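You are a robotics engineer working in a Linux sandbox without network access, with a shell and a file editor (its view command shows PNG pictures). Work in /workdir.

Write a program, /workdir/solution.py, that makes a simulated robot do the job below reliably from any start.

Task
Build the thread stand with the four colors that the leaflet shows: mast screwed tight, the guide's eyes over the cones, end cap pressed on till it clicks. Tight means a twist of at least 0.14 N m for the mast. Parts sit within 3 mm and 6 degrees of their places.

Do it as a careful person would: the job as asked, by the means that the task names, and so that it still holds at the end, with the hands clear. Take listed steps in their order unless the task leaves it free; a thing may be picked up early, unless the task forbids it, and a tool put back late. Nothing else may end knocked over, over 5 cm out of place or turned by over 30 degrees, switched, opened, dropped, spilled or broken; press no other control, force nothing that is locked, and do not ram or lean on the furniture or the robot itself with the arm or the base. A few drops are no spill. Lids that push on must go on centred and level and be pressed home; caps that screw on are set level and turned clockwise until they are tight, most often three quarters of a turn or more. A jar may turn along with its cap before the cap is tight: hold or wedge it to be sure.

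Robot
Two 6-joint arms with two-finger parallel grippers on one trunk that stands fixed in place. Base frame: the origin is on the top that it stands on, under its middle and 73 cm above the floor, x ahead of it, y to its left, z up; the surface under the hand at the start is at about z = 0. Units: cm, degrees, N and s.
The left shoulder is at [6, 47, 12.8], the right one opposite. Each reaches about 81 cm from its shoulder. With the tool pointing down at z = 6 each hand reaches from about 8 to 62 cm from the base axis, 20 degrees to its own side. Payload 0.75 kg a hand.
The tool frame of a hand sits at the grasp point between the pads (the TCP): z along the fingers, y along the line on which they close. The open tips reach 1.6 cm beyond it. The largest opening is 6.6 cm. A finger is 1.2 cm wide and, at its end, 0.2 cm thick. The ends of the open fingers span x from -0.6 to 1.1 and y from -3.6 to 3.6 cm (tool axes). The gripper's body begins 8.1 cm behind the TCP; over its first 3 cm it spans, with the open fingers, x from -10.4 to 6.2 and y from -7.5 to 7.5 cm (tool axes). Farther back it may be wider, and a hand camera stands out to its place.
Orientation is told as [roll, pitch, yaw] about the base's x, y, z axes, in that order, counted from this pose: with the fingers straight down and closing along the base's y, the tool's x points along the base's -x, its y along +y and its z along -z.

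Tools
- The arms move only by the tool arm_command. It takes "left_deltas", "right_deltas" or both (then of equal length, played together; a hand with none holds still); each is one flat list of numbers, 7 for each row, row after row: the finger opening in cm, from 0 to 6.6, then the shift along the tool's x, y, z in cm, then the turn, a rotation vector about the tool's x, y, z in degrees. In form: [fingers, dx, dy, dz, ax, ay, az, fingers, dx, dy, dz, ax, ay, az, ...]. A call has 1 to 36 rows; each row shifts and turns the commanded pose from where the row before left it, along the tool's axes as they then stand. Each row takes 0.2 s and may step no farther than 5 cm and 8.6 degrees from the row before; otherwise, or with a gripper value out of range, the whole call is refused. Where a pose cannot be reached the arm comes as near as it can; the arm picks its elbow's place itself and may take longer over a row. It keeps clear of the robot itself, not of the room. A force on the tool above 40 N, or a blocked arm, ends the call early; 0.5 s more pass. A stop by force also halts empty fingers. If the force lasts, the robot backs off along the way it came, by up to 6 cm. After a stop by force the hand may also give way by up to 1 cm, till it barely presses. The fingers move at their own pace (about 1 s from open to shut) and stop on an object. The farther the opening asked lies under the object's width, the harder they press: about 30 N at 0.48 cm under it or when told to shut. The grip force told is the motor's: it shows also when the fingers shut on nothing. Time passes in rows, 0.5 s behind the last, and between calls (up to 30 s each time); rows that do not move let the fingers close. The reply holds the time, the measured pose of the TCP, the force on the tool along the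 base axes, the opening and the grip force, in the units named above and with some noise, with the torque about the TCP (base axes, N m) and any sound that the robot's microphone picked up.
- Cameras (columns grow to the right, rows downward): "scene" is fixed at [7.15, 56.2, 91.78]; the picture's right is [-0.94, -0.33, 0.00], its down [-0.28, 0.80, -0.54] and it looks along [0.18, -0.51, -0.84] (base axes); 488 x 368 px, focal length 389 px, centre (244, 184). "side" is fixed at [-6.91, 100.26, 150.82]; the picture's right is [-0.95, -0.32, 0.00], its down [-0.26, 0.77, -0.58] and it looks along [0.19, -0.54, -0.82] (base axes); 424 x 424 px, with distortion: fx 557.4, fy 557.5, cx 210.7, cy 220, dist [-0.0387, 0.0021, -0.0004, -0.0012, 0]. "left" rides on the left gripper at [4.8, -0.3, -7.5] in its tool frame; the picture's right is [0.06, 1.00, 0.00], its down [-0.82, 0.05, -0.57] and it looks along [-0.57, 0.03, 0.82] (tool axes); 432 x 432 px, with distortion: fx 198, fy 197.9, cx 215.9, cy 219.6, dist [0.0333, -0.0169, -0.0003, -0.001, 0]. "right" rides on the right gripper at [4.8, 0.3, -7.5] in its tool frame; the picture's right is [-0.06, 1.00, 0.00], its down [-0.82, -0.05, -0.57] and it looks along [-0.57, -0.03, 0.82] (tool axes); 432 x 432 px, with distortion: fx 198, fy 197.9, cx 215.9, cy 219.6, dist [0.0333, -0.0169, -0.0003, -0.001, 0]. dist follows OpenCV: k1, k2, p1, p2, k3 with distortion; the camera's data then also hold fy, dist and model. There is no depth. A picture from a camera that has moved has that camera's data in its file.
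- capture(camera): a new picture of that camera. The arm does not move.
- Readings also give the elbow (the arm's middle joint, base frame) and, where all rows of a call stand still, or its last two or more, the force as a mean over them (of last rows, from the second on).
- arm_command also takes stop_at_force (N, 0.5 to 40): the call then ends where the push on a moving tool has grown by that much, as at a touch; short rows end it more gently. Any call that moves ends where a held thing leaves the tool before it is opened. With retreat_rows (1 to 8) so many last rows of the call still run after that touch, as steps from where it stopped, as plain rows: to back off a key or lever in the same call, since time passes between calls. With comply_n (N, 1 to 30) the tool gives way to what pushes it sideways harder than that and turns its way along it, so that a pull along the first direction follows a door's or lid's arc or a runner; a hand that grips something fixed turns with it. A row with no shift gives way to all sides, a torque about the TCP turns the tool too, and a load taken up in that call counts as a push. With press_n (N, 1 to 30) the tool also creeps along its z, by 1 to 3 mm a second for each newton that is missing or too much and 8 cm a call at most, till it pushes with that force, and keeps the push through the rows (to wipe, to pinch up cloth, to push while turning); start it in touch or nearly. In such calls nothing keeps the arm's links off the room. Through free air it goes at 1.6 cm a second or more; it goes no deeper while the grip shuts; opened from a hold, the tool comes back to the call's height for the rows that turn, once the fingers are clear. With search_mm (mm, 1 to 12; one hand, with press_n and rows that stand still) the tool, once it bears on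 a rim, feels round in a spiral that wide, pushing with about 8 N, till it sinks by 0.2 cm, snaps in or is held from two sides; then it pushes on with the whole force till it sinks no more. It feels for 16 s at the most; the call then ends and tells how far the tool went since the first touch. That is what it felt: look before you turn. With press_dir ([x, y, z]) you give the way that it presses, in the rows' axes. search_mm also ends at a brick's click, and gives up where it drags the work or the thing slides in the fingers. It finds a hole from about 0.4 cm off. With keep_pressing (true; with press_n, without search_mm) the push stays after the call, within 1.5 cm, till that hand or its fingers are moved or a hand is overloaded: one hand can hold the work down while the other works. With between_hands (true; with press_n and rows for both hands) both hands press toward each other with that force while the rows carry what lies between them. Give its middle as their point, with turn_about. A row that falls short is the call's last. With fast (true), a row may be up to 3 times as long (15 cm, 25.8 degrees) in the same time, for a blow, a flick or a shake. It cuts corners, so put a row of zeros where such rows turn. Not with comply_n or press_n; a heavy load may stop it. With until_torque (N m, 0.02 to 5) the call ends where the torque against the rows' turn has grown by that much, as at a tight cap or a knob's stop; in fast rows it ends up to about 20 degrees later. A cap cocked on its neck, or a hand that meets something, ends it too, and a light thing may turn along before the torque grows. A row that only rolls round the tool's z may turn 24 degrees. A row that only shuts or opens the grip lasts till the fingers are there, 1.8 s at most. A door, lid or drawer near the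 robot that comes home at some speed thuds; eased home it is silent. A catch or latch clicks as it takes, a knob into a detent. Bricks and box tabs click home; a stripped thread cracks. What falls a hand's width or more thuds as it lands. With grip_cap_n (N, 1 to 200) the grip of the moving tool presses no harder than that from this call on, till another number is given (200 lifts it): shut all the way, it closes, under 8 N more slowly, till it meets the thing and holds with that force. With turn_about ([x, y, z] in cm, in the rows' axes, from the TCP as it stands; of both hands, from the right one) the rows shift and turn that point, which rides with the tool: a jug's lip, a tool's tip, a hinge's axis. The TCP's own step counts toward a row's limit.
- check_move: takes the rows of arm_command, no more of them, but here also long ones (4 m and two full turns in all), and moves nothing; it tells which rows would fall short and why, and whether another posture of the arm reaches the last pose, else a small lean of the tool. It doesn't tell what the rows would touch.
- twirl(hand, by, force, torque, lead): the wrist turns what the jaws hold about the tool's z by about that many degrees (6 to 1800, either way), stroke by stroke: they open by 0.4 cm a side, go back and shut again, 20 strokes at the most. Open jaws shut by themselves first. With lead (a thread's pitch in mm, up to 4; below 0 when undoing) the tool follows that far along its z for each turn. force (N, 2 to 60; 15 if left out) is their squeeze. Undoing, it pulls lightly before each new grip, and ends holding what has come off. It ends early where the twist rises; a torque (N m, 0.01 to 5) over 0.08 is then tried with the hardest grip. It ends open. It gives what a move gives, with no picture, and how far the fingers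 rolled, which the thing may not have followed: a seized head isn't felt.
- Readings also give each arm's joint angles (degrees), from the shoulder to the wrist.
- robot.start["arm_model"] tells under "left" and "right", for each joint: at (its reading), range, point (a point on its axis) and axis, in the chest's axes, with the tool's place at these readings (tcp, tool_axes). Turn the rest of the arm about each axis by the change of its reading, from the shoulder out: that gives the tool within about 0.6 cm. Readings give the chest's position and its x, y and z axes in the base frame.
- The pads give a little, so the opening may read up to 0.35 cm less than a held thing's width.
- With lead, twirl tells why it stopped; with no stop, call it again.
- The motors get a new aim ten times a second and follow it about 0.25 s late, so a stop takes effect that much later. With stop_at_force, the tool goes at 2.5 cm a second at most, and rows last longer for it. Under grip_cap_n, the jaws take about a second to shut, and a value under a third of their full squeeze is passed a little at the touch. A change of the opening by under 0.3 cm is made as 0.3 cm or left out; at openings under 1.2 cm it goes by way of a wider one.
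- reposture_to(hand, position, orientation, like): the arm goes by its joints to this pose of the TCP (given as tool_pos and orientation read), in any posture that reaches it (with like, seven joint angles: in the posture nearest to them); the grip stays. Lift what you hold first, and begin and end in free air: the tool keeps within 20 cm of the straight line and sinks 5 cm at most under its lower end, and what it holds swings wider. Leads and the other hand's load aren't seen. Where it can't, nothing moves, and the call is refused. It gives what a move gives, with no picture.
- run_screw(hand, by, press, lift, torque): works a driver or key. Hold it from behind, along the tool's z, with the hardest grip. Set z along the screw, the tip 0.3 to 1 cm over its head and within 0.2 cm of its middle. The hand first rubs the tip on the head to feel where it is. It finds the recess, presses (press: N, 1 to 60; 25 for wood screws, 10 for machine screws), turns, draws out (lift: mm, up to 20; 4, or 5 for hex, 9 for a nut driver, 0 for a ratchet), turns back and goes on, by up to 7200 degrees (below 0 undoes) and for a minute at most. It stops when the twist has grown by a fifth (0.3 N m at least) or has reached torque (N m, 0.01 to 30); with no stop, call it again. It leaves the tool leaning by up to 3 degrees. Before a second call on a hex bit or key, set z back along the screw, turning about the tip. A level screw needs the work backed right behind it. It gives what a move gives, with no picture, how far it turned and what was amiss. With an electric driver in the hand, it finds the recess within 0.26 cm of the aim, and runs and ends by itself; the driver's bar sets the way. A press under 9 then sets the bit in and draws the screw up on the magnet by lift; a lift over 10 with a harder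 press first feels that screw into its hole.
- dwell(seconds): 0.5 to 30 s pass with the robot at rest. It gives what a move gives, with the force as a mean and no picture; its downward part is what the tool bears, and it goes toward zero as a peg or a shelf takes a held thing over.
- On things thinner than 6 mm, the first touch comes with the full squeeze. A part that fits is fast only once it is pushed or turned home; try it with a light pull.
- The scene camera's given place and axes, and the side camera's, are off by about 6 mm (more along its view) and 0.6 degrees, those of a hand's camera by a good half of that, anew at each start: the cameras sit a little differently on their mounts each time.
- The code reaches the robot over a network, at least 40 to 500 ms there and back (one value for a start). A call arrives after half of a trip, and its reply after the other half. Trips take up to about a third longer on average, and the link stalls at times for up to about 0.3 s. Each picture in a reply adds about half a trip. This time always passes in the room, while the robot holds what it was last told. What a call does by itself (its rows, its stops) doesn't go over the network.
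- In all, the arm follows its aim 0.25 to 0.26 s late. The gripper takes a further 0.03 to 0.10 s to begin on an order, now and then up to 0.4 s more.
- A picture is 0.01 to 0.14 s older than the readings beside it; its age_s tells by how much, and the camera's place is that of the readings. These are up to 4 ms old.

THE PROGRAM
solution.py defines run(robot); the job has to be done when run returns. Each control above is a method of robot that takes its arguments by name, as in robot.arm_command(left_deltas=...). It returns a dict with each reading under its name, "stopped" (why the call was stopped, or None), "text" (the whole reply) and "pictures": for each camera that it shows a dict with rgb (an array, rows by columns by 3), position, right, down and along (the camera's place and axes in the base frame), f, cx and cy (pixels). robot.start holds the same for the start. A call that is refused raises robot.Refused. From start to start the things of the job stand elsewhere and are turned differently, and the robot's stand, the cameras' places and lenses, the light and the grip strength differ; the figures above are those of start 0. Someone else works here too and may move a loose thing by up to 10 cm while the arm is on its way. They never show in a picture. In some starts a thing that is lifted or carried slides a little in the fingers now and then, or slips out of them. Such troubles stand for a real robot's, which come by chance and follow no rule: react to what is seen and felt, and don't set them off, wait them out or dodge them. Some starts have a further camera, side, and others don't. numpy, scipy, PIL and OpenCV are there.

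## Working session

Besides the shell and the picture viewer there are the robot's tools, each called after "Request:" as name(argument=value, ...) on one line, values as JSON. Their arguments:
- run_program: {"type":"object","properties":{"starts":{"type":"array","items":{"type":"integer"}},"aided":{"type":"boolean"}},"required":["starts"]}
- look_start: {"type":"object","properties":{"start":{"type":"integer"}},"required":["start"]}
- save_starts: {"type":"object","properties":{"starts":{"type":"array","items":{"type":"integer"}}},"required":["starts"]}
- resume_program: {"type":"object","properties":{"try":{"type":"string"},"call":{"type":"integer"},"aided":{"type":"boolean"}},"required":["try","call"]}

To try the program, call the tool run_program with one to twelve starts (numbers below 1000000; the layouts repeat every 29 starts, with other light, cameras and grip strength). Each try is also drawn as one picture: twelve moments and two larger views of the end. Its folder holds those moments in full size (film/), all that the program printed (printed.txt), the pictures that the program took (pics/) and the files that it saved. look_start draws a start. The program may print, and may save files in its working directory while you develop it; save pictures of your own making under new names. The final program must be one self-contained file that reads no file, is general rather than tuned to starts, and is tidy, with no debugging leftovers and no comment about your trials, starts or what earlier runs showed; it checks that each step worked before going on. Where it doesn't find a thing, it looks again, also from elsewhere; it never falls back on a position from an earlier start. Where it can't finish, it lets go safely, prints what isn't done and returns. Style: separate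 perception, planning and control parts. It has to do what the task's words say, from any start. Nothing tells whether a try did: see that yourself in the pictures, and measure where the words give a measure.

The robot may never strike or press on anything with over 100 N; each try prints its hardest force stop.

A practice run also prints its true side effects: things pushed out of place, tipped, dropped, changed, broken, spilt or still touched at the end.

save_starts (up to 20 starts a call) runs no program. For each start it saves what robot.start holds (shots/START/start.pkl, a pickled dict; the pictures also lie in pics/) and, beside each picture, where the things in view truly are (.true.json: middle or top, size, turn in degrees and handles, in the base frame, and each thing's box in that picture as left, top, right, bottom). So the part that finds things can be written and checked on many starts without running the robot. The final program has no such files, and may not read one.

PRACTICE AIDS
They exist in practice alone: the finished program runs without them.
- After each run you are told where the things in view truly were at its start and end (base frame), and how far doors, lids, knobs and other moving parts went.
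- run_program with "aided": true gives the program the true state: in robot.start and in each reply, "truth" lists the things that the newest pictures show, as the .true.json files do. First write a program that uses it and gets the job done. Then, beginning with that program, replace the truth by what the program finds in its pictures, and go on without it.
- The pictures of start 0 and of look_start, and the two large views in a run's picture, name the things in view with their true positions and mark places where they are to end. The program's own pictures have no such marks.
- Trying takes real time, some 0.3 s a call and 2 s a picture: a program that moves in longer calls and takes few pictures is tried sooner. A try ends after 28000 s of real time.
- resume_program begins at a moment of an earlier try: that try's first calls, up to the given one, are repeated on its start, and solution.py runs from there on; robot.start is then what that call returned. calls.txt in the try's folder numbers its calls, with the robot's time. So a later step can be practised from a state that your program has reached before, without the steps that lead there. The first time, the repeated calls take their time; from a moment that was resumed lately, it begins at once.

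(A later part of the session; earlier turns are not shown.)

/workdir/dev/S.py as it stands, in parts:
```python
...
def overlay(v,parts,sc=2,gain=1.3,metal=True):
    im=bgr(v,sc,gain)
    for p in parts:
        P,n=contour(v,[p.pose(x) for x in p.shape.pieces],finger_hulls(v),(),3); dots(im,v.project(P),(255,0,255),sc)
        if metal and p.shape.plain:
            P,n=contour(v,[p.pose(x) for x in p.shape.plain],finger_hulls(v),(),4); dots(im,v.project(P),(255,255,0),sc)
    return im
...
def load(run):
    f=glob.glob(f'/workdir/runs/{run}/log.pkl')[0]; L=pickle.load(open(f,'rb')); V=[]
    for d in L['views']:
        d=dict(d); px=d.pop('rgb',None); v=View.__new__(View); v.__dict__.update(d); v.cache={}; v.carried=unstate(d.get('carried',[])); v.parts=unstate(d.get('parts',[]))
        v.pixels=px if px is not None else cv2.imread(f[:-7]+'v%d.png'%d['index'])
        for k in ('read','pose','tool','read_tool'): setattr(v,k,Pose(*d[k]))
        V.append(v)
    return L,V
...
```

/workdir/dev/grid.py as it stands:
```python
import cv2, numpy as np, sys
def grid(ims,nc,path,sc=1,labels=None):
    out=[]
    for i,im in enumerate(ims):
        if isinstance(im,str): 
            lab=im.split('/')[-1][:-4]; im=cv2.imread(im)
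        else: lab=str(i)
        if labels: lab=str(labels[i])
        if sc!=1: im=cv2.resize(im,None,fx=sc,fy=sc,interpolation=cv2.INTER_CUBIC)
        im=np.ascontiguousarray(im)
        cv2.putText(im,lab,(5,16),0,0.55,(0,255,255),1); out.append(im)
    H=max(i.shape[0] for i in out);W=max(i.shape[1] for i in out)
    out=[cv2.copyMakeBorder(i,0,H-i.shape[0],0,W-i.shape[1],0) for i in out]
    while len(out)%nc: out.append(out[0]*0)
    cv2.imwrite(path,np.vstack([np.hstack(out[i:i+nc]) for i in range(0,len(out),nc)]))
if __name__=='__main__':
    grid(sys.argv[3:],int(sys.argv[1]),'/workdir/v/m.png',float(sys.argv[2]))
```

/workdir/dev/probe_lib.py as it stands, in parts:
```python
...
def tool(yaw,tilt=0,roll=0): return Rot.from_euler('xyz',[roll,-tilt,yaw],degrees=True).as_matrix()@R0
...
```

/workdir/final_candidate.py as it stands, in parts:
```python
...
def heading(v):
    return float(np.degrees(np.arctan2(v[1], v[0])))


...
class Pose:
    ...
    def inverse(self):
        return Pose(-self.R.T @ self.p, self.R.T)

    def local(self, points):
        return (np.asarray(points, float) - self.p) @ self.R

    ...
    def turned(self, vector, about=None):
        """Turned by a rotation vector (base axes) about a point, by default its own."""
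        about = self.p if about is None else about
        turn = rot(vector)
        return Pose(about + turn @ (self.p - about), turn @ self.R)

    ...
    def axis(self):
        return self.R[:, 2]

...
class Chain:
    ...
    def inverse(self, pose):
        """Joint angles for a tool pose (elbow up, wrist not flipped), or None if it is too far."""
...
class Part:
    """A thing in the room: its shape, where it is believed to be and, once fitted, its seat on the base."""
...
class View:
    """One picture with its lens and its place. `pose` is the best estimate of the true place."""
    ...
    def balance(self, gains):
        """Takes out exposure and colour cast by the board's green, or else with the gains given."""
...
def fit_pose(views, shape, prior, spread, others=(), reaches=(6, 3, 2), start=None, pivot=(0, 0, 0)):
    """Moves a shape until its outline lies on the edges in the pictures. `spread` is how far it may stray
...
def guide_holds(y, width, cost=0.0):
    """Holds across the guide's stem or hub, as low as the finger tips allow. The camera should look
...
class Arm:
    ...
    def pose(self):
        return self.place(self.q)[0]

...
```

```bash
cd /workdir; cat src/30_camera.py; cat runs/058_start179/pics/420_left.json; cat dev/S.py
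```

```text
# ======================================================================================
# Perception: pictures and self-calibration
# ======================================================================================
BOARD_TOP = 0.9
BOARD_HALF = np.array([13.5, 45.0])
BOARD_COLOUR = np.array([76.0, 112.0, 93.0])
PAPER_WHITE = 205.0
BOARD_GRID = 5.08
BOARD_GRID_ORIGIN = np.array([2.16, 2.54])

# Balanced colour, how far its hue strays, and how much darker and lighter it gets (log scale).
MATERIALS = {
    "board": ((70, 104, 86), 0.07, 0.4, 0.2),
    "table": ((171, 163, 132), 0.04, 0.3, 0.2),
    "yellow": ((142, 109, 26), 0.25, 0.4, 0.3),
    "beige": ((134, 115, 82), 0.06, 0.3, 0.25),
    "red": ((111, 32, 26), 0.2, 0.4, 0.4),
    "blue": ((32, 44, 71), 0.12, 0.4, 0.3),
    "white": ((165, 163, 156), 0.05, 0.25, 0.4),
    "slate": ((60, 61, 63), 0.05, 0.25, 0.25),
    "black": ((28, 28, 27), 0.08, 0.8, 0.2),
}


def sample(image, uv):
    """Bilinear look-up of an image at an array of pixel positions."""
    flat = np.asarray(uv, np.float32).reshape(-1, 2)
    count = len(flat)
    flat = np.vstack([flat, np.zeros((256 - count % 256, 2), np.float32)]).reshape(-1, 256, 2)
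    values = cv2.remap(image, flat, None, cv2.INTER_LINEAR, borderMode=cv2.BORDER_REPLICATE)
    return values.reshape((-1,) + image.shape[2:])[:count].reshape(np.shape(uv)[:-1] + image.shape[2:])


def blur(image, sigma):
    return cv2.GaussianBlur(image, (0, 0), sigma)


def grow(mask, pixels):
    """A mask grown by so many pixels, or shrunk if the number is negative."""
    kernel = cv2.getStructuringElement(cv2.MORPH_ELLIPSE, (2 * abs(pixels) + 1,) * 2)
    return (cv2.dilate if pixels > 0 else cv2.erode)(mask.astype(np.uint8), kernel) > 0


def peak_offsets(score, offsets, curve=None):
    """For each row, where the score peaks (between samples) and how high."""
    curve = score if curve is None else curve
    k = np.clip(score.argmax(1), 1, score.shape[1] - 2)
    i = np.arange(len(k))
    a, b, c = curve[i, k - 1], curve[i, k], curve[i, k + 1]
    fine = np.clip(0.5 * (a - c) / np.minimum(a - 2 * b + c, -1e-9), -1, 1)
    return offsets[k] + fine * (offsets[1] - offsets[0]), score[i, k]


def material_odds(colour):
    """Likelihood of each material for balanced colours (an array that ends in r, g, b)."""
    logs = np.log(np.asarray(colour, np.float32) + 10)
    redness, blueness = logs[..., 0] - logs[..., 1], logs[..., 2] - logs[..., 1]
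    light = logs.mean(-1)
    odds = {}
    for name, (rgb, hue_spread, darker, lighter) in MATERIALS.items():
        r, g, b = (float(v) for v in np.log(np.array(rgb) + 10.0))
        off = light - (r + g + b) / 3
        cost = (((redness - (r - g)) ** 2 + (blueness - (b - g)) ** 2) / hue_spread ** 2
                + np.where(off < 0, off / darker, off / lighter) ** 2)
        odds[name] = (1 + cost / 5) ** -4 / (hue_spread * 10)
    total = sum(odds.values()) + 1e-4
    return {name: value / total for name, value in odds.items()}


class View:
    """One picture with its lens and its place. `pose` is the best estimate of the true place."""

    def __init__(self, picture, hand, q, tool, opening):
        self.pixels, self.gains = np.asarray(picture["rgb"], np.uint8), np.ones(3)
        u, _, vt = np.linalg.svd(np.array([picture["right"], picture["down"], picture["along"]], float).T)
        self.read = self.pose = Pose(picture["position"], u @ vt)
        self.focal = np.array([picture["f"], picture.get("fy", picture["f"])], float)
        self.centre = np.array([picture["cx"], picture["cy"]], float) - 0.5
        self.dist = np.array(picture.get("dist", np.zeros(5)), float)
        self.size = np.array(self.pixels.shape[1::-1])
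        self.hand, self.q, self.opening = hand, q, opening
        self.read_tool = self.tool = tool
        self.carried, self.cache = [], {}

    @property
    def rgb(self):
        return self.pixels.astype(np.float32)

    @property
    def colour(self):
        """The picture without its exposure and colour cast."""
        return self.pixels * self.gains.astype(np.float32)

    def _distort(self, xy):
        k1, k2, p1, p2, k3 = self.dist
        x, y = xy[..., 0], xy[..., 1]
        r2 = np.minimum(x * x + y * y, 2.8)
        k = 1 + r2 * (k1 + r2 * (k2 + r2 * k3))
        return np.stack([x * k + 2 * p1 * x * y + p2 * (r2 + 2 * x * x),
                         y * k + p1 * (r2 + 2 * y * y) + 2 * p2 * x * y], -1)

    def project(self, points):
        """Pixel positions of points; those behind the camera land far outside the picture."""
        local = self.pose.local(points)
        depth = local[..., 2:]
        uv = self._distort(local[..., :2] / np.maximum(depth, 0.5)) * self.focal + self.centre
        return np.where(depth > 0.5, np.clip(uv, -2000, 2000), -2000.0)

    def lens_rays(self, uv):
        seen = (np.asarray(uv, float) - self.centre) / self.focal
        xy = seen
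        for _ in range(4):
            xy = xy + seen - self._distort(xy)
        return np.concatenate([xy, np.ones_like(xy[..., :1])], -1)

    def rays(self, uv):
        return self.lens_rays(uv) @ self.pose.R.T

    def on_level(self, uv, z):
        rays = self.rays(uv)
        return self.pose.p + rays * ((z - self.pose.p[2]) / np.minimum(rays[..., 2:], -1e-3))

    def inside(self, uv, margin=1.0):
        return ((uv >= margin) & (uv <= self.size - 1 - margin)).all(-1)

    def green(self):
        if "green" not in self.cache:
            r, g, b = np.moveaxis(blur(self.rgb, 0.8) + 2, -1, 0)
            self.cache["green"] = grow(grow((g > 1.15 * r) & (g > 1.05 * b) & (g > 18), -1), 1)
        return self.cache["green"]

    def balance(self, gains):
        """Takes out exposure and colour cast by the board's green, or else with the gains given."""
        bare = grow(self.green(), -2)
        if bare.sum() > 1500:
            pixels = self.rgb[bare]
            lit = pixels[pixels[:, 1] >= np.percentile(pixels[:, 1], 40)]
            gains = BOARD_COLOUR / np.median(lit, axis=0)
        self.gains = gains
        return gains

    def tone(self):
        """The picture on a scale in which equal steps are about equally telling."""
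        if "tone" not in self.cache:
            level = self.colour.mean(2, keepdims=True)
            self.cache["tone"] = (0.5 * self.colour + 1.5 * (self.colour - level)) / 60.0
        return self.cache["tone"]

    def light(self):
        """For each pixel, how likely it shows a lit face and not a hole."""
        if "light" not in self.cache:
            self.cache["light"] = np.clip((self.colour[..., 0] - 60) / 70, 0, 1)
        return self.cache["light"]

    def share(self, *materials):
        """For each pixel, how likely it shows one of these materials."""
        if "materials" not in self.cache:
            odds = material_odds(blur(self.colour, 0.7))
            self.cache["materials"] = {name: (255 * value).astype(np.uint8) for name, value in odds.items()}
        if self.cache.get("asked") != materials:
            self.cache["asked"] = materials
            self.cache["share"] = sum(self.cache["materials"][name] / np.float32(255) for name in materials)
        return self.cache["share"]


def board_rim_points(view):
    """Pixels where the green board meets the bare table, with their outward normals."""
    green = view.green()
    if green.sum() < 200:
        return np.zeros((0, 2)), np.zeros((0, 2))
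    r, g, b = np.moveaxis(blur(view.colour, 0.8) + 2, -1, 0)
    tan = (r > 0.9 * g) & (r < 1.2 * g) & (b < 0.89 * g) & (b > 0.6 * g)
    table = (tan | (view.rgb.max(2) > 248)) & (g > 1.1 * np.median(g[green]))
    soft = blur(green.astype(np.float32), 2.0)
    v, u = (index[::3] for index in np.nonzero(green & ~grow(green, -1)))
    uv = np.stack([u, v], 1).astype(float)
    normal = -unit(np.stack([cv2.Sobel(soft, cv2.CV_32F, 1, 0)[v, u], cv2.Sobel(soft, cv2.CV_32F, 0, 1)[v, u]], 1))

    def across(image, offsets):
        return sample(image.astype(np.float32), uv[:, None] + normal[:, None] * np.array(offsets)[:, None])

    keep = ((across(table, [4, 6, 8, 11]).mean(1) > 0.7) & (across(green, [-2, -4]).mean(1) > 0.7)
            & (across(green, range(5, 30, 2)).max(1) < 0.3) & view.inside(uv, 5))
    offsets = np.arange(-3, 3.01, 0.5)
    profile = across(blur(view.rgb[..., 0], 0.7), offsets)
    shift, _ = peak_offsets(profile[:, 2:] - profile[:, :-2], offsets[1:-1])
    return (uv + normal * shift[:, None])[keep], normal[keep]


def board_grid_points(view, board, reach):
    """Pixels on the board's printed grid near where it is expected: (pixels, axis, coordinate)."""
    pieces = []
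    for axis in (0, 1):
        lines = BOARD_GRID_ORIGIN[axis] + BOARD_GRID * np.arange(-10, 10)
        along = np.arange(1.75 - BOARD_HALF[1 - axis], BOARD_HALF[1 - axis] - 1.2, 2.5)
        for line in lines[np.abs(lines) < BOARD_HALF[axis] - 0.8]:
            pieces += [(line, s, 0, 0) if axis == 0 else (s, line, 0, 1) for s in along]
    pieces = np.array(pieces)
    middle = board(pieces[:, :3])
    near = view.inside(view.project(middle), 8) & (np.linalg.norm(middle - view.pose.p, axis=1) < 44)
    pieces, middle = pieces[near], middle[near]
    axis = pieces[:, 3].astype(int)
    if len(pieces) == 0:
        return np.zeros((0, 2)), axis, np.zeros(0)
    line = view.project(middle[:, None] + board.R.T[1 - axis][:, None] * np.linspace(-1.2, 1.2, 17)[:, None])
    normal = unit(line[:, -1] - line[:, 0]) @ np.array([[0.0, 1.0], [-1.0, 0.0]])
    offsets = np.arange(-reach - 3, reach + 3.01, 0.5)
    uv = line[:, None] + normal[:, None, None] * offsets[:, None, None]
    light = ndimage.gaussian_filter1d(sample(np.log(view.rgb.sum(2) + 12), uv).mean(2), 1.0, axis=1)
    bare = (sample(grow(view.green(), -1).astype(np.float32), uv) * view.inside(uv)).min(2)
    mid = light[:, 5:-5]
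    ridge = mid - (light[:, 2:-8] + light[:, 8:-2]) / 2
    score = np.minimum(1.5 * ridge, 2 * np.minimum(mid - light[:, :-10], mid - light[:, 10:]))
    score *= ndimage.minimum_filter1d(bare, 11, axis=1)[:, 5:-5] > 0.5
    shift, strength = peak_offsets(score, offsets[5:-5], ridge)
    keep = (strength > 0.012) & (np.abs(shift) < reach)
    return ((line[:, 8] + normal * shift[:, None])[keep], axis[keep], pieces[np.arange(len(axis)), axis][keep])


class Calibration:
    """Estimates each arm's joint offsets, sag and camera mount, and the board's place, from the
    board's rim and grid in the hand cameras' pictures."""
    ARM_MEAN = np.r_[np.zeros(12), 0.05, -0.35, -0.4, np.zeros(3)]
    ARM_SPREAD = np.r_[1.0, 0.8, 0.8, 2.5, 2.0, 3.5, [0.35] * 3, 0.35, 0.35, 0.5, 0.06, 0.15, 0.25, [0.08] * 3]
    PICTURE_SPREAD = np.r_[[0.05] * 3, [0.03] * 3]
    SIZE = len(ARM_MEAN)

    def __init__(self, chains):
        self.chains = chains
        self.slot = {hand: slice(i * self.SIZE, (i + 1) * self.SIZE) for i, hand in enumerate(chains)}
        self.x = np.r_[self.ARM_MEAN, self.ARM_MEAN, np.zeros(3)]
        self.mean = self.x.copy()
        self.info = np.diag(np.r_[self.ARM_SPREAD, self.ARM_SPREAD, 10.0, 10.0, 10.0] ** -2.0)

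    @property
    def board(self):
        return flat_pose(self.x[-3], self.x[-2], BOARD_TOP, self.x[-1])

    def _terms(self, hand, q):
        """The joints' true angles less their readings at this posture, and what they depend on."""
        tool, axes, points = self.chains[hand].forward(q)
        masses = [((points[1] + points[2]) / 2, 0.08), ((points[2] + points[4]) / 2, 0.07), (tool([-1, 0, -11]), 0.08)]
        load = np.zeros((6, 3))
        for k, j in enumerate((1, 2, 4)):
            load[j, k] = sum(m * cross(at - points[j], -UP) @ axes[j] for at, m in masses[k:])
        x = self.x[self.slot[hand]]
        return x[:6] + load @ x[12:15], tool, axes, points, load

    def offsets(self, hand, q):
        return self._terms(hand, q)[0]

    def shift(self, hand):
        return self.x[self.slot[hand]][15:18]

    def _predict(self, view):
        """Sets the view's place from the model; returns how its place on the board varies with x."""
        offsets, tool, axes, points, load = self._terms(view.hand, view.q)
        error = Chain.screws(axes, points, offsets)[0].shifted(self.shift(view.hand))
        x = self.x[self.slot[view.hand]]
        view.pose = error @ view.read.turned(tool.R @ x[6:9]).shifted(tool.R @ x[9:12])
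        view.tool = error @ view.read_tool
        joints = Chain.jacobian(axes, points, view.read.p)
        basis = np.zeros((6, len(self.x)))
        basis[:, self.slot[view.hand]] = np.hstack([joints, np.kron(np.eye(2), tool.R),
                                                    joints @ load, np.eye(6)[:, 3:]])
        basis[3, -3] = basis[4, -2] = -1.0
        basis[:, -1:] = -Chain.jacobian(UP[None], self.board.p[None], view.pose.p)
        return basis

    def _lines(self, view, uv, axis, value):
        """Misfit in pixels of points that should lie on lines of the board, and its derivatives."""
        board = self.board
        rays = view.rays(uv)
        arm = rays * ((BOARD_TOP - view.pose.p[2]) / np.minimum(rays[:, 2:], -1e-3))
        normal = board.R.T[axis]
        slope = normal - UP * (np.sum(normal * rays, 1) / np.minimum(rays[:, 2], -1e-3))[:, None]
        pixel = np.linalg.norm((slope @ view.pose.R)[:, :2], axis=1) * (arm @ view.pose.axis) / view.focal[0]
        misfit = np.sum((view.pose.p + arm - board.p) * normal, 1) - value
        return misfit / pixel, np.hstack([np.radians(cross(arm, slope)), slope]) / pixel[:, None]

    def _evidence(self, view, scale, grid_reach):
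        """Normal equations for the view's place from the rim and the grid. Things on the board make
        false rims inside it only, so while the fit is rough, what lies outside counts for more."""
        if "rim" not in view.cache:
            view.cache["rim"] = board_rim_points(view)
        uv, normal = view.cache["rim"]
        at = self.board.local(view.on_level(uv, BOARD_TOP))
        out = self.board.local(view.on_level(uv + normal, BOARD_TOP)) - at
        axis = (np.abs(out[:, 1]) > np.abs(out[:, 0])).astype(int)
        i = np.arange(len(uv))
        value = np.sign(out[i, axis]) * (BOARD_HALF[axis] - 0.04)
        keep = (np.abs(at[i, axis] - value) < 7) & (np.linalg.norm(self.board(at) - view.pose.p, axis=1) < 60)
        sets = [(uv[keep], axis[keep], value[keep], 0.9, 3.0 if scale > 2 else 1.0)]
        if grid_reach:
            view.cache["grid"] = board_grid_points(view, self.board, grid_reach)
        if "grid" in view.cache:
            sets.append(view.cache["grid"] + (0.3, 1.0))
        H, g, misfits = np.zeros((6, 6)), np.zeros(6), []
        for uv, axis, value, noise, outside in sets:
            misfit, slope = self._lines(view, uv, axis, value)
            reach = scale * np.where(misfit * value > 0, outside, 1.0)
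            weight = 1 / (1 + (misfit / reach) ** 2) ** 2 / max(noise, scale) ** 2
            H += slope.T @ (slope * weight[:, None])
            g += slope.T @ (misfit * weight)
            misfits.append(np.abs(misfit))
        view.misfit = np.concatenate(misfits)
        return H, g

    def _step(self, views, scale, grid_reach=0):
        """One Gauss-Newton step; returns the information that the views and the prior hold."""
        info, pull = self.info.copy(), self.info @ (self.x - self.mean)
        for view in views:
            basis = self._predict(view)
            H, g = self._evidence(view, scale, grid_reach)
            soften = np.linalg.inv(np.eye(6) + H * self.PICTURE_SPREAD ** 2)
            info += basis.T @ soften @ H @ basis
            pull += basis.T @ soften @ g
        self.x = self.x - np.linalg.solve(info, pull)
        return info

    def _polish(self, view):
        self._predict(view)
        H, g = self._evidence(view, 0.6, 0)
        step = -np.linalg.solve(H + np.diag(self.PICTURE_SPREAD ** -2.0), g)
        nudge = view.pose.turned(step[:3]).shifted(step[3:]) @ view.pose.inverse()
        view.pose, view.tool = nudge @ view.pose, nudge @ view.tool

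    def seed_board(self, views):
        """Places the board roughly, from the green that the views show."""
        points = []
        for view in views:
            self._predict(view)
            v, u = np.nonzero(grow(view.green(), -3)[::4, ::4])
            found = view.on_level(np.stack([u, v], 1) * 4.0, BOARD_TOP)
            points.append(found[np.linalg.norm(found - view.pose.p, axis=1) < 55, :2])
        cells = np.unique(np.round(np.vstack(points)), axis=0)
        if len(cells) < 300:
            raise Trouble("the work board is not in sight")
        along = np.linalg.svd(cells - cells.mean(0), full_matrices=False)[2][0]
        frame = flat_pose(0, 0, 0, heading(along * np.sign(along[1])) - 90)
        low, high = np.percentile(cells @ frame.R[:2, :2], [1, 99], axis=0)
        self.x[-3:] = self.mean[-3:] = np.r_[frame.R[:2, :2] @ (low + high) / 2, frame.yaw]

    def solve(self, views):
        """Calibrates from scratch on a set of views; returns the share of their points that fit."""
        self.__init__(self.chains)
        self.seed_board(views)
        for view in views:
            view.cache.pop("grid", None)
        for scale, reach in ((40, 0), (20, 0), (10, 0), (5, 0), (3, 0), (1.5, 0), (2, 4), (1, 0), (0.7, 2), (0.6, 0)):
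            info = self._step(views, scale, reach)
        self.info, self.mean = info, self.x.copy()
        for view in views:
            self._polish(view)
        return min(np.mean(np.concatenate([view.misfit for view in views if view.hand == hand]) < 1.2)
                   for hand in self.chains)

    def add(self, view):
        """Places one more view and learns from it. A board that has slid is found again."""
        self._predict(view)
        self._evidence(view, 1.0, 0)
        if len(view.misfit) > 25 and np.percentile(view.misfit, 30) > 1.5:
            spread = np.linalg.inv(self.info)
            spread[-3:, -3:] += np.eye(3) * 4.0
            self.info = np.linalg.inv(spread)
            for scale in (12, 6, 3):
                self._step([view], scale)
        for scale, reach in ((1.5, 3), (0.8, 0), (0.6, 0)):
            info = self._step([view], scale, reach)
        self.info, self.mean = info, self.x.copy()
        self._polish(view)
{"position": [21.01, 5.67, 39.83], "right": [0.0669, -0.9977, 0.0116], "down": [-0.9302, -0.0583, 0.3622], "along": [-0.3607, -0.0351, -0.932], "f": 198.0, "cx": 215.9, "cy": 219.6, "fy": 197.9, "dist": [0.0333, -0.0169, -0.0003, -0.001, 0], "model": "radial", "age_s": 0.016}import sys,glob,pickle,time; sys.path.insert(0,'/workdir/dev')
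for _f in sorted(glob.glob('/workdir/src/*.py')): exec(compile(open(_f).read(),_f,'exec'))
from grid import grid
np.set_printoptions(suppress=True,linewidth=200,precision=2)
def rpose(st,h): return Pose(st[h+'_tool_pos'],Rotation.from_euler('xyz',st[h+'_orientation'],degrees=True).as_matrix()@TOOL_DOWN)
def probe_views(run):
    L=pickle.load(open(run+'/log.pkl','rb')); st=L[0]['r']; ch={h:Chain(st,h) for h in('left','right')}; V=[]
    for e in L:
        if e['kind']=='cap' and e['c'] in ch:
            h=e['c']; v=View(e['r']['pictures'][h],h,np.array(e['state'][h+'_joint angles'])[Chain.JOINTS],rpose(e['state'],h),e['state'][h+'_opening']); v.balance(np.ones(3)); V.append(v)
    return ch,V

def shot_views(s):
    st=pickle.load(open(f'/workdir/shots/{s}/start.pkl','rb')); ch={h:Chain(st,h) for h in('left','right')}; V=[]
    for h in ch:
        v=View(st['pictures'][h],h,np.array(st[h+'_joint angles'])[Chain.JOINTS],rpose(st,h),st[h+'_opening']); v.balance(np.ones(3)); V.append(v)
    return ch,V
def bgr(v,sc=1,gain=1):
    im=np.clip(v.colour*gain,0,255).astype(np.uint8)[:,:,::-1].copy()
    return im if sc==1 else cv2.resize(im,None,fx=sc,fy=sc,interpolation=cv2.INTER_CUBIC)
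def dots(im,uv,col,sc=1):
    for u in np.reshape(uv,(-1,2)):
        x,y=np.round((u+.5)*sc-.5).astype(int)
        if 0<=x<im.shape[1] and 0<=y<im.shape[0]: im[y:y+1+(sc>1.5),x:x+1+(sc>1.5)]=col
def overlay(v,parts,sc=2,gain=1.3,metal=True):
    im=bgr(v,sc,gain)
    for p in parts:
        P,n=contour(v,[p.pose(x) for x in p.shape.pieces],finger_hulls(v),(),3); dots(im,v.project(P),(255,0,255),sc)
        if metal and p.shape.plain:
            P,n=contour(v,[p.pose(x) for x in p.shape.plain],finger_hulls(v),(),4); dots(im,v.project(P),(255,255,0),sc)
    return im
def zoom(v,parts,at,half=60,n=380,gain=1.3):
    c=v.project(np.array(at,float)); sc=n/2/half
    M=np.array([[sc,0,n/2-c[0]*sc],[0,sc,n/2-c[1]*sc]]); im=cv2.warpAffine(bgr(v,1,gain),M,(n,n),flags=cv2.INTER_CUBIC)
    for p in parts:
        for pcs,h,col in ((p.shape.pieces,p.shape.holes,(255,0,255)),(p.shape.plain,[],(255,255,0))):
            if pcs: P,_=contour(v,[p.pose(x) for x in pcs],finger_hulls(v)); dots(im,(v.project(P)-c)*sc+n/2,col,1)
    return im
SHAPES={s.name:s for s in INVENTORY}
def unstate(l):
    out=[]
    for n,p,s in l: out.append(Part(SHAPES[n],Pose(*p))); out[-1].seat=s and Pose(*s)
    return out
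def pp(p): return 'p%s t%.1f/%.0f y%.1f' % (np.round(p.p, 2), p.tilt, heading(p.axis), p.yaw)
def load(run):
    f=glob.glob(f'/workdir/runs/{run}/log.pkl')[0]; L=pickle.load(open(f,'rb')); V=[]
    for d in L['views']:
        d=dict(d); px=d.pop('rgb',None); v=View.__new__(View); v.__dict__.update(d); v.cache={}; v.carried=unstate(d.get('carried',[])); v.parts=unstate(d.get('parts',[]))
        v.pixels=px if px is not None else cv2.imread(f[:-7]+'v%d.png'%d['index'])
        for k in ('read','pose','tool','read_tool'): setattr(v,k,Pose(*d[k]))
        V.append(v)
    return L,V
def recal(run):
    L,V=load(run); ch={h:Chain(L['start'],h) for h in('left','right')}; C=Calibration(ch); q=C.solve(V); return L,V,C,q
```

```bash
cd /workdir/dev; sed -n 1,66p ../src/55_room.py; grep -n "guide" -A3 ../runs/059_start179/note.txt | grep -v "#" | sed -n 1,60p | cut -c1-200
```

```text
# ======================================================================================
# Perception: keeping track of the room
# ======================================================================================
INVENTORY = {LEAFLET: 1, BASE: 1, PEG_BLOCK: 1, MAST: 1,
             **{CONES[colour]: 1 for colour in ("red", "beige", "blue", "black", "white")},
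             HOLDER: 4, GUIDE: 1, CAP: 1}
WIDE_SEARCH = (12, 8, 5, 3, 2)


def contrast(view, shape, pose):
    """How much more of a shape's materials shows just inside its outline than just outside."""
    points, normals = contour(view, [pose(piece) for piece in shape.pieces], finger_hulls(view), spacing=8)
    across = view.project(points)[:, None] + normals[:, None] * np.array([[-12], [-6], [6], [12]])
    return np.sum(sample(view.share(*shape.materials), across) @ [1, 1, -1, -1]) / (len(points) + 5)


def filling(views, shape, pose, others):
    """How much of a shape the views would show in this pose, and how much of that has its colour."""
    points, shown = pose(shape.skin), []
    for view in views:
        seen = ~hidden(view, points, blockers(view, others, pose(shape.middle)))
        shown.extend(sample(view.share(*shape.materials), view.project(points[seen])))
    return len(shown) / len(points), np.sum(shown) / (len(shown) + 1)


def unsunk(view, shape, pose, board):
    """A small thing's distance shows poorly: a pose that lies too deep is drawn up along the line of sight."""
    corners, sight = pose(shape.corners), view.pose.p - pose(shape.middle)
    return pose.shifted(sight / sight[2] * max(0.0, ground_height(board, corners).min() - corners[:, 2].min()))


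def pinched(view, shape, pose):
    """Whether a part at this pose is as wide between the pads as the fingers stand."""
    pads = [view.tool(PAD + [0, side * view.opening / 2, 0]) for side in (-1, 1)]
    return abs(sum(shape.distances(pose.local(pad)).min() for pad in pads)) < 0.7


def likely_slips(view, shape, prior, pads):
    """The poses into which a held part has most likely slid or pivoted."""
    (along, closing), sinks = view.tool.R.T[:2], np.arange(-1.0, 4.6, 0.5)
    if shape is MAST:
        return ([prior.shifted(-prior.axis * sink) for sink in sinks]
                + [prior.turned(closing * pivot, pads) for pivot in range(-30, 31, 2)])
    poses = [prior.shifted(along * side - prior.axis * sink).turned(closing * pivot, pads)
             for pivot in range(-100, 101, 10) for sink in sinks for side in (-1, -0.5, 0, 0.5, 1)]
    return sorted(poses, key=lambda pose: -contrast(view, shape, pose))[:20]


def leanings(shape, pose):
    """A pose and, for the mast, those into which it tips on its foot while it is not screwed on."""
    leans = np.vstack([ring(lean, 0.0, count=int(2.2 * lean)) for lean in (3, 6, 9, 12)]) if shape is MAST else []
    return [pose] + [pose.turned(lean) for lean in leans]


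def better_fit(near, far):
    """A fit found near the last pose, unless one of those found farther off is plainly better."""
    best = max(far, key=lambda fit: fit.support)
    return best if best.holds(0.68, 20) and best.support > near.support + 3 + 0.1 * near.count else near


def backdrop(view, mast, base):
    """The place on the base, in its own frame, before which a view shows the socket of a held mast."""
    eye, rim = base.local(view.pose.p), base.local(mast(UP * SOCKET_HEIGHT))
    return eye + (rim - eye) * (BOSS[2] - eye[2]) / (rim[2] - eye[2])


25:   thread guide p[46.34  2.25  0.91] t0.0/22 y-89.7 
26-   end cap p[43.97 39.7   0.91] t0.0/-149 y-0.0
27-STEP 0 cone holder MB 266
28-PICK cone holder left lean 20 p[44.38 26.21  0.91] t0.0/-86 y-0.0 q [ 29.  14. 114.  -2.  33.   4.]
--
576:STEP 9 thread guide MB 267
577:PICK thread guide left lean 10 p[46.34  2.25  0.91] t0.0/22 y-89.7 q [53. 49. 51. -8. 74. 55.]
579- travelled left [ 0.09 -0.34 -0.03]
580: refit thread guide v95 1 p[46.36  2.23  0.88] t0.0/172 y-89.6 moved [ 0.02 -0.02 -0.04] 0.97/345 
583- settled 1 [-0.04  0.07 -0.02]
--
596: refit thread guide v98 1 p[37.91 30.13  0.85] t0.0/154 y-119.4 moved [-0.02  0.07 -0.05] 0.97/345 
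597:PICK thread guide left lean 20 p[37.91 30.13  0.85] t0.0/154 y-119.4 q [ 28.  20. 106.  -1.  75.  -1.]
599- travelled left [-0.06 -0.02 -0.23]
600: refit thread guide v99 1 p[37.86 30.15  0.85] t0.0/-34 y-119.3 moved [-0.05  0.02 -0.  ] 0.94/355 
603- settled 1 [-0.13  0.01 -0.01]
--
630: refit thread guide v105 1 p[23.78  2.12 23.57] t3.4/-2 y91.7 moved [-0.03 -0.05 -0.03] 0.97/320 
631- refit base v105 1 p[27.57  2.39  0.89] t0.0/112 y92.1 moved [-0.   -0.08 -0.  ] 0.98/40 
632:SEATED thread guide p[-0.13  0.05 -0.07] t3.4/-94 y-0.4
633-STEP 10 end cap MB 267
635- travelled left [ 0.07  0.08 -0.  ]
--
656: refit thread guide v111 1 p[23.8   2.08 23.56] t2.9/-17 y91.9 moved [ 0.21  0.16 -0.01] 0.96/197 
--
702: refit thread guide v116 1 p[23.81  2.19 23.69] t1.1/-19 y91.0 moved [-0.17 -0.08  0.13] 0.98/191 
703-ALIGNED p[-0.04  3.76 22.79] t1.1/-112 y-1.2
```

```bash
cd /workdir/dev; sed -n 597,632p ../runs/059_start179/note.txt | cut -c1-200; cat > t122.py <<'EOF'
from S import *
import json
from PIL import Image
L,V=load('059_start179')
ref=V[100]; mount=ref.read_tool.inverse()@ref.read; true_mount=ref.tool.inverse()@ref.pose
def view(n,opening=1.07):
    j=json.load(open(f'/workdir/runs/058_start179/pics/{n}_left.json')); j['rgb']=np.array(Image.open(f'/workdir/runs/058_start179/pics/{n}_left.png').convert('RGB'))
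    v=View(j,'left',None,None,opening); v.read_tool=v.tool=v.read@mount.inverse(); v.pose=v.tool@true_mount; v.balance(ref.gains); return v
if __name__=='__main__':
  holds=guide_holds(-2.9,1.2); ims=[]
  for n in (411,414,416,420,429,432,434,436,438):
    v=view(n); pads=v.tool([0,0,1.1]); hold=[h for h in holds if abs(h.lean-20)<1]
    res=[]
    for h in hold:
        prior=v.tool@h.pose.inverse()
        if v.pose.local(prior([0,-4.9,0]))[1]>v.pose.local(prior.p)[1]: continue
        for piv in range(-30,31,10):
            p=prior.turned(v.tool.R[:,1]*piv,pads)
            f=fit_pose([v],GUIDE,p,(3,3,3,.25,.25,.4),(),pivot=p.local(pads),reaches=WIDE_SEARCH)
            rel=v.tool.inverse()@f.pose; 
            res.append((f.grade,f.share,f.count,np.degrees(np.arctan2(rel.axis[0],-rel.axis[2])),f.pose.local(pads),f.pose))
    res.sort(key=lambda r:-r[0])
    print(n,'tool lean %.1f'%(180-v.tool.tilt))
    for r in res[:4]: print('    %.2f %.2f %d pitch %.1f pads'%r[:4],r[4],'tilt %.1f/%.0f'%(r[5].tilt,heading(r[5].axis)))
    ims.append(overlay(v,[Part(GUIDE,res[0][5])],1,1.0))
  cv2.imwrite('/workdir/v/m.png',np.vstack([np.hstack(ims[i:i+3]) for i in (0,3,6)]))
EOF
OMP_NUM_THREADS=1 python3 t122.py
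```

```text
PICK thread guide left lean 20 p[37.91 30.13  0.85] t0.0/154 y-119.4 q [ 28.  20. 106.  -1.  75.  -1.]
  #439 635.8s  l n7 [37.0, 30.24, 8.27] [-1.2, 20.2, -29.2] F[-5.5, 3.8, -0.4] T[-0.12, -0.12, 0.02] g3.29/0 
 travelled left [-0.06 -0.02 -0.23]
 refit thread guide v99 1 p[37.86 30.15  0.85] t0.0/-34 y-119.3 moved [-0.05  0.02 -0.  ] 0.94/355 
  #441 637.5s  l n5 [35.49, 31.21, 3.41] [-1.4, 20.4, -29.2] F[0.9, -0.5, 2.9] T[0.11, 0.15, -0.03] g3.29/0 
  #442 638.3s  l n1 [35.12, 31.29, 2.87] [-1.7, 21.0, -29.3] F[0.9, -0.4, 2.3] T[0.14, 0.12, -0.07] g3.29/0 
 settled 1 [-0.13  0.01 -0.01]
  #443 639.7s  l n2 [35.08, 31.31, 2.72] [-1.7, 21.3, -29.3] F[-2.7, 0.8, 2.0] T[-0.04, -0.21, -0.04] g1.09/33 
  #444 641.5s  l n6 [35.16, 31.22, 6.73] [-1.9, 21.5, -29.4] F[0.9, 0.7, -4.4] T[-0.06, -0.15, -0.02] g1.09/33 
 load v100 slid [ 0.04 -0.04 -0.  ] turned [-0.41 -0.69 -0.22] 0.96/257   g1.09
INSERT left q [  74.   24.   54.  -21.   96. -108.]
  #446 647.5s  l n25 [25.97, 2.38, 30.87] [-1.4, 20.3, -179.1] F[-2.3, 12.3, -7.7] T[-0.14, -0.1, -0.07] g1.09/33 
 travelled left [-0.29 -0.12 -0.12]
 load v101 slid [-0.08  0.04 -0.07] turned [ 0.45 -0.48  0.08] 0.93/241   g1.09
  #448 649.5s  l n6 [18.2, 4.52, 31.0] [-1.2, 20.1, -179.2] F[1.6, -12.4, 7.2] T[0.11, 0.0, 0.06] g1.09/33 
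 load v102 slid [-0.01  0.02 -0.03] turned [ 0.03  1.61 -0.05] 0.94/245   g1.09
 refit base v102 1 p[27.57  2.48  0.89] t0.0/-107 y92.1 moved [0.03 0.01 0.  ] 0.91/32 
 refit mast v102 1 p[23.91  2.34  3.65] t0.6/-123 y92.1 moved [ 0.02  0.13 -0.21] 0.92/117 
  #450 652.7s  l n12 [26.64, 2.69, 28.48] [0.7, 19.2, -178.6] F[-1.1, 2.2, -0.8] T[-0.1, -0.09, 0.0] g1.09/33 
  #451 653.5s  l n1 [26.54, 2.44, 28.07] [0.7, 18.7, -178.6] F[0.5, -2.9, 2.7] T[0.12, -0.02, 0.05] g1.09/33 
  #452 654.2s  l n1 [26.4, 2.42, 27.8] [0.6, 18.2, -178.6] F[2.1, -2.3, 2.5] T[-0.05, -0.07, -0.03] g1.08/33 
  #453 655.0s  l n1 [26.36, 2.48, 27.79] [0.4, 18.1, -178.7] F[0.6, 0.9, -0.4] T[-0.16, -0.08, -0.01] g1.08/34 
  #454 655.8s  l n1 [26.35, 2.41, 27.56] [0.1, 18.0, -178.8] F[-1.6, 6.4, -2.3] T[-0.01, 0.0, -0.02] g1.08/33 
  #455 656.5s  l n1 [26.34, 2.4, 27.47] [0.0, 18.0, -178.8] F[1.0, -2.1, 2.6] T[-0.03, -0.03, 0.01] g1.08/33 
  #456 657.3s  l n1 [26.38, 2.45, 27.07] [-1.0, 18.0, -179.1] F[-3.0, 7.6, -4.3] T[-0.17, 0.03, -0.06] g1.08/33 
FEEL True off [-0.04 -0.03] h [ 0.78  0.39  0.14  0.14 -0.09 -0.18 -0.58] side [0.38 0.18 0.04 0.04 0.04 0.05 0.04] Fz -4.3
 load v103 slid [-0.02 -0.    0.09] turned [ 0.35 -1.25  0.04] 1.00/259   g1.08
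  #458 659.0s  l n5 [26.29, 2.44, 25.17] [-0.1, 19.2, -178.6] F[3.4, -12.6, 4.6] T[0.08, 0.13, 0.04] g1.08/33 
 load v104 slid [ 0.01  0.04 -0.  ] turned [ 0.09 -0.07  0.06] 0.99/240   g1.08
LOWER True [-0.03  0.07  0.01] F [  3.4 -12.6   4.6]
  #460 660.1s  l n2 [26.3, 2.4, 25.18] [0.1, 19.3, -178.5] F[2.5, -8.1, 3.0] T[0.12, 0.11, 0.02] g1.08/33 
  #461 661.9s  l n2 [26.31, 2.41, 25.18] [0.0, 19.3, -178.6] F[-0.1, 2.8, -2.4] T[-0.16, 0.02, -0.06] g2.57/0 
  #462 663.7s  l n6 [24.14, 2.32, 31.05] [0.5, 19.6, -178.7] F[-2.4, 11.8, -6.9] T[-0.15, 0.03, -0.07] g2.57/0 
 refit thread guide v105 1 p[23.78  2.12 23.57] t3.4/-2 y91.7 moved [-0.03 -0.05 -0.03] 0.97/320 
 refit base v105 1 p[27.57  2.39  0.89] t0.0/112 y92.1 moved [-0.   -0.08 -0.  ] 0.98/40 
SEATED thread guide p[-0.13  0.05 -0.07] t3.4/-94 y-0.4
411 tool lean 20.4
    0.92 0.96 261 pitch 20.8 pads [-0.03 -3.05  0.94] tilt 0.9/91
    0.91 0.95 256 pitch 20.2 pads [-0.03 -3.05  0.92] tilt 0.8/51
    0.91 0.95 256 pitch 20.2 pads [-0.03 -3.05  0.92] tilt 0.8/50
    0.90 0.95 275 pitch 22.7 pads [-0.03 -3.05  1.01] tilt 2.4/134
414 tool lean 19.1
    0.75 0.78 237 pitch 30.2 pads [-0.02 -2.95  1.67] tilt 11.2/-4
    0.73 0.77 236 pitch 30.9 pads [-0.02 -2.93  1.69] tilt 11.9/-4
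    0.72 0.73 208 pitch 15.1 pads [-0.01 -3.13  1.13] tilt 4.1/-167
    0.72 0.73 208 pitch 15.1 pads [-0.01 -3.13  1.13] tilt 4.1/-167
416 tool lean 19.1
    0.82 0.85 257 pitch 29.0 pads [-0.02 -2.98  1.63] tilt 9.9/-4
    0.81 0.85 258 pitch 29.6 pads [-0.02 -2.95  1.67] tilt 10.5/-3
    0.79 0.81 230 pitch 15.4 pads [-0.01 -3.12  1.13] tilt 3.8/-168
    0.79 0.81 230 pitch 15.4 pads [-0.01 -3.12  1.13] tilt 3.8/-168
420 tool lean 13.9
    0.91 0.94 282 pitch 28.6 pads [-0.02 -2.99  1.62] tilt 14.7/-1
    0.90 0.93 283 pitch 29.1 pads [-0.03 -2.98  1.63] tilt 15.2/-1
    0.90 0.94 288 pitch 29.6 pads [-0.03 -2.96  1.66] tilt 15.7/-1
    0.87 0.89 250 pitch 16.4 pads [ 0.   -3.11  0.94] tilt 2.5/-7
429 tool lean 14.5
    0.74 0.76 231 pitch 38.6 pads [-0.02 -2.89  1.74] tilt 24.2/-2
    0.73 0.76 227 pitch 39.4 pads [-0.02 -2.86  1.75] tilt 25.0/-2
    0.71 0.73 209 pitch 8.7 pads [ 0.09 -3.44  1.73] tilt 5.8/-169
    0.71 0.74 212 pitch 10.2 pads [-0.03 -3.38  1.5 ] tilt 4.3/-165
432 tool lean 15.7
    0.80 0.82 244 pitch 47.4 pads [-0.1  -2.84  1.7 ] tilt 31.9/4
    0.80 0.82 242 pitch 46.7 pads [-0.11 -2.86  1.71] tilt 31.1/4
    0.78 0.80 211 pitch 13.1 pads [ 0.   -3.4   0.61] tilt 2.6/161
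    0.78 0.80 211 pitch 13.2 pads [ 0.   -3.4   0.61] tilt 2.6/160
434 tool lean 15.9
    0.65 0.68 203 pitch 45.9 pads [-0.07 -2.78  1.79] tilt 30.2/5
    0.64 0.67 196 pitch 44.3 pads [-0.11 -2.86  1.74] tilt 28.6/4
    0.64 0.66 182 pitch 10.3 pads [-0.03 -3.45  1.19] tilt 5.7/167
    0.64 0.66 182 pitch 10.3 pads [-0.03 -3.45  1.19] tilt 5.7/167
436 tool lean 15.5
    0.70 0.73 219 pitch 55.2 pads [-0.3  -3.12  1.71] tilt 39.9/3
    0.69 0.72 207 pitch 46.7 pads [ 0.02 -3.57  1.3 ] tilt 31.4/3
    0.44 0.47 102 pitch -11.1 pads [-0.08 -3.45  0.73] tilt 26.4/-180
    0.43 0.44 80 pitch -39.5 pads [ 0.   -2.63  1.03] tilt 54.8/-179
438 tool lean 15.5
    0.65 0.67 203 pitch 55.2 pads [-0.3  -3.11  1.71] tilt 39.9/3
    0.63 0.66 190 pitch 54.3 pads [-0.01 -3.13  1.74] tilt 39.0/3
    0.40 0.41 73 pitch -50.4 pads [ 0.   -2.69  0.83] tilt 65.7/-179
    0.39 0.42 90 pitch -11.1 pads [-0.07 -3.44  0.72] tilt 26.4/-179
```

```bash
cd /workdir/dev; cat > t123.py <<'EOF'
from t122 import *
holds=guide_holds(-2.9,1.2); ims=[]
for n in (414,420,432):
    v=view(n); pads=v.tool([0,0,1.1]); hold=[h for h in holds if abs(h.lean-20)<1]
    res=[]
    for h in hold:
        prior=v.tool@h.pose.inverse()
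        if v.pose.local(prior([0,-4.9,0]))[1]>v.pose.local(prior.p)[1]: continue
        for piv in range(-30,31,10):
            p=prior.turned(v.tool.R[:,1]*piv,pads)
            f=fit_pose([v],GUIDE,p,(3,3,3,.25,.25,.4),(),pivot=p.local(pads),reaches=WIDE_SEARCH)
            rel=v.tool.inverse()@f.pose; 
            res.append((f.grade,f.share,f.count,np.degrees(np.arctan2(rel.axis[0],-rel.axis[2])),f.pose.local(pads),f.pose))
    res.sort(key=lambda r:-r[0])
    a=res[0]; b=[r for r in res if abs(r[3]-a[3])>8][0]
    ims.append(np.hstack([overlay(v,[Part(GUIDE,r[5])],2,1.0)[220:640] for r in (a,b)]))
cv2.imwrite('/workdir/v/m.png',np.vstack(ims))
EOF
OMP_NUM_THREADS=1 python3 t123.py
```

```text
(no output)
```

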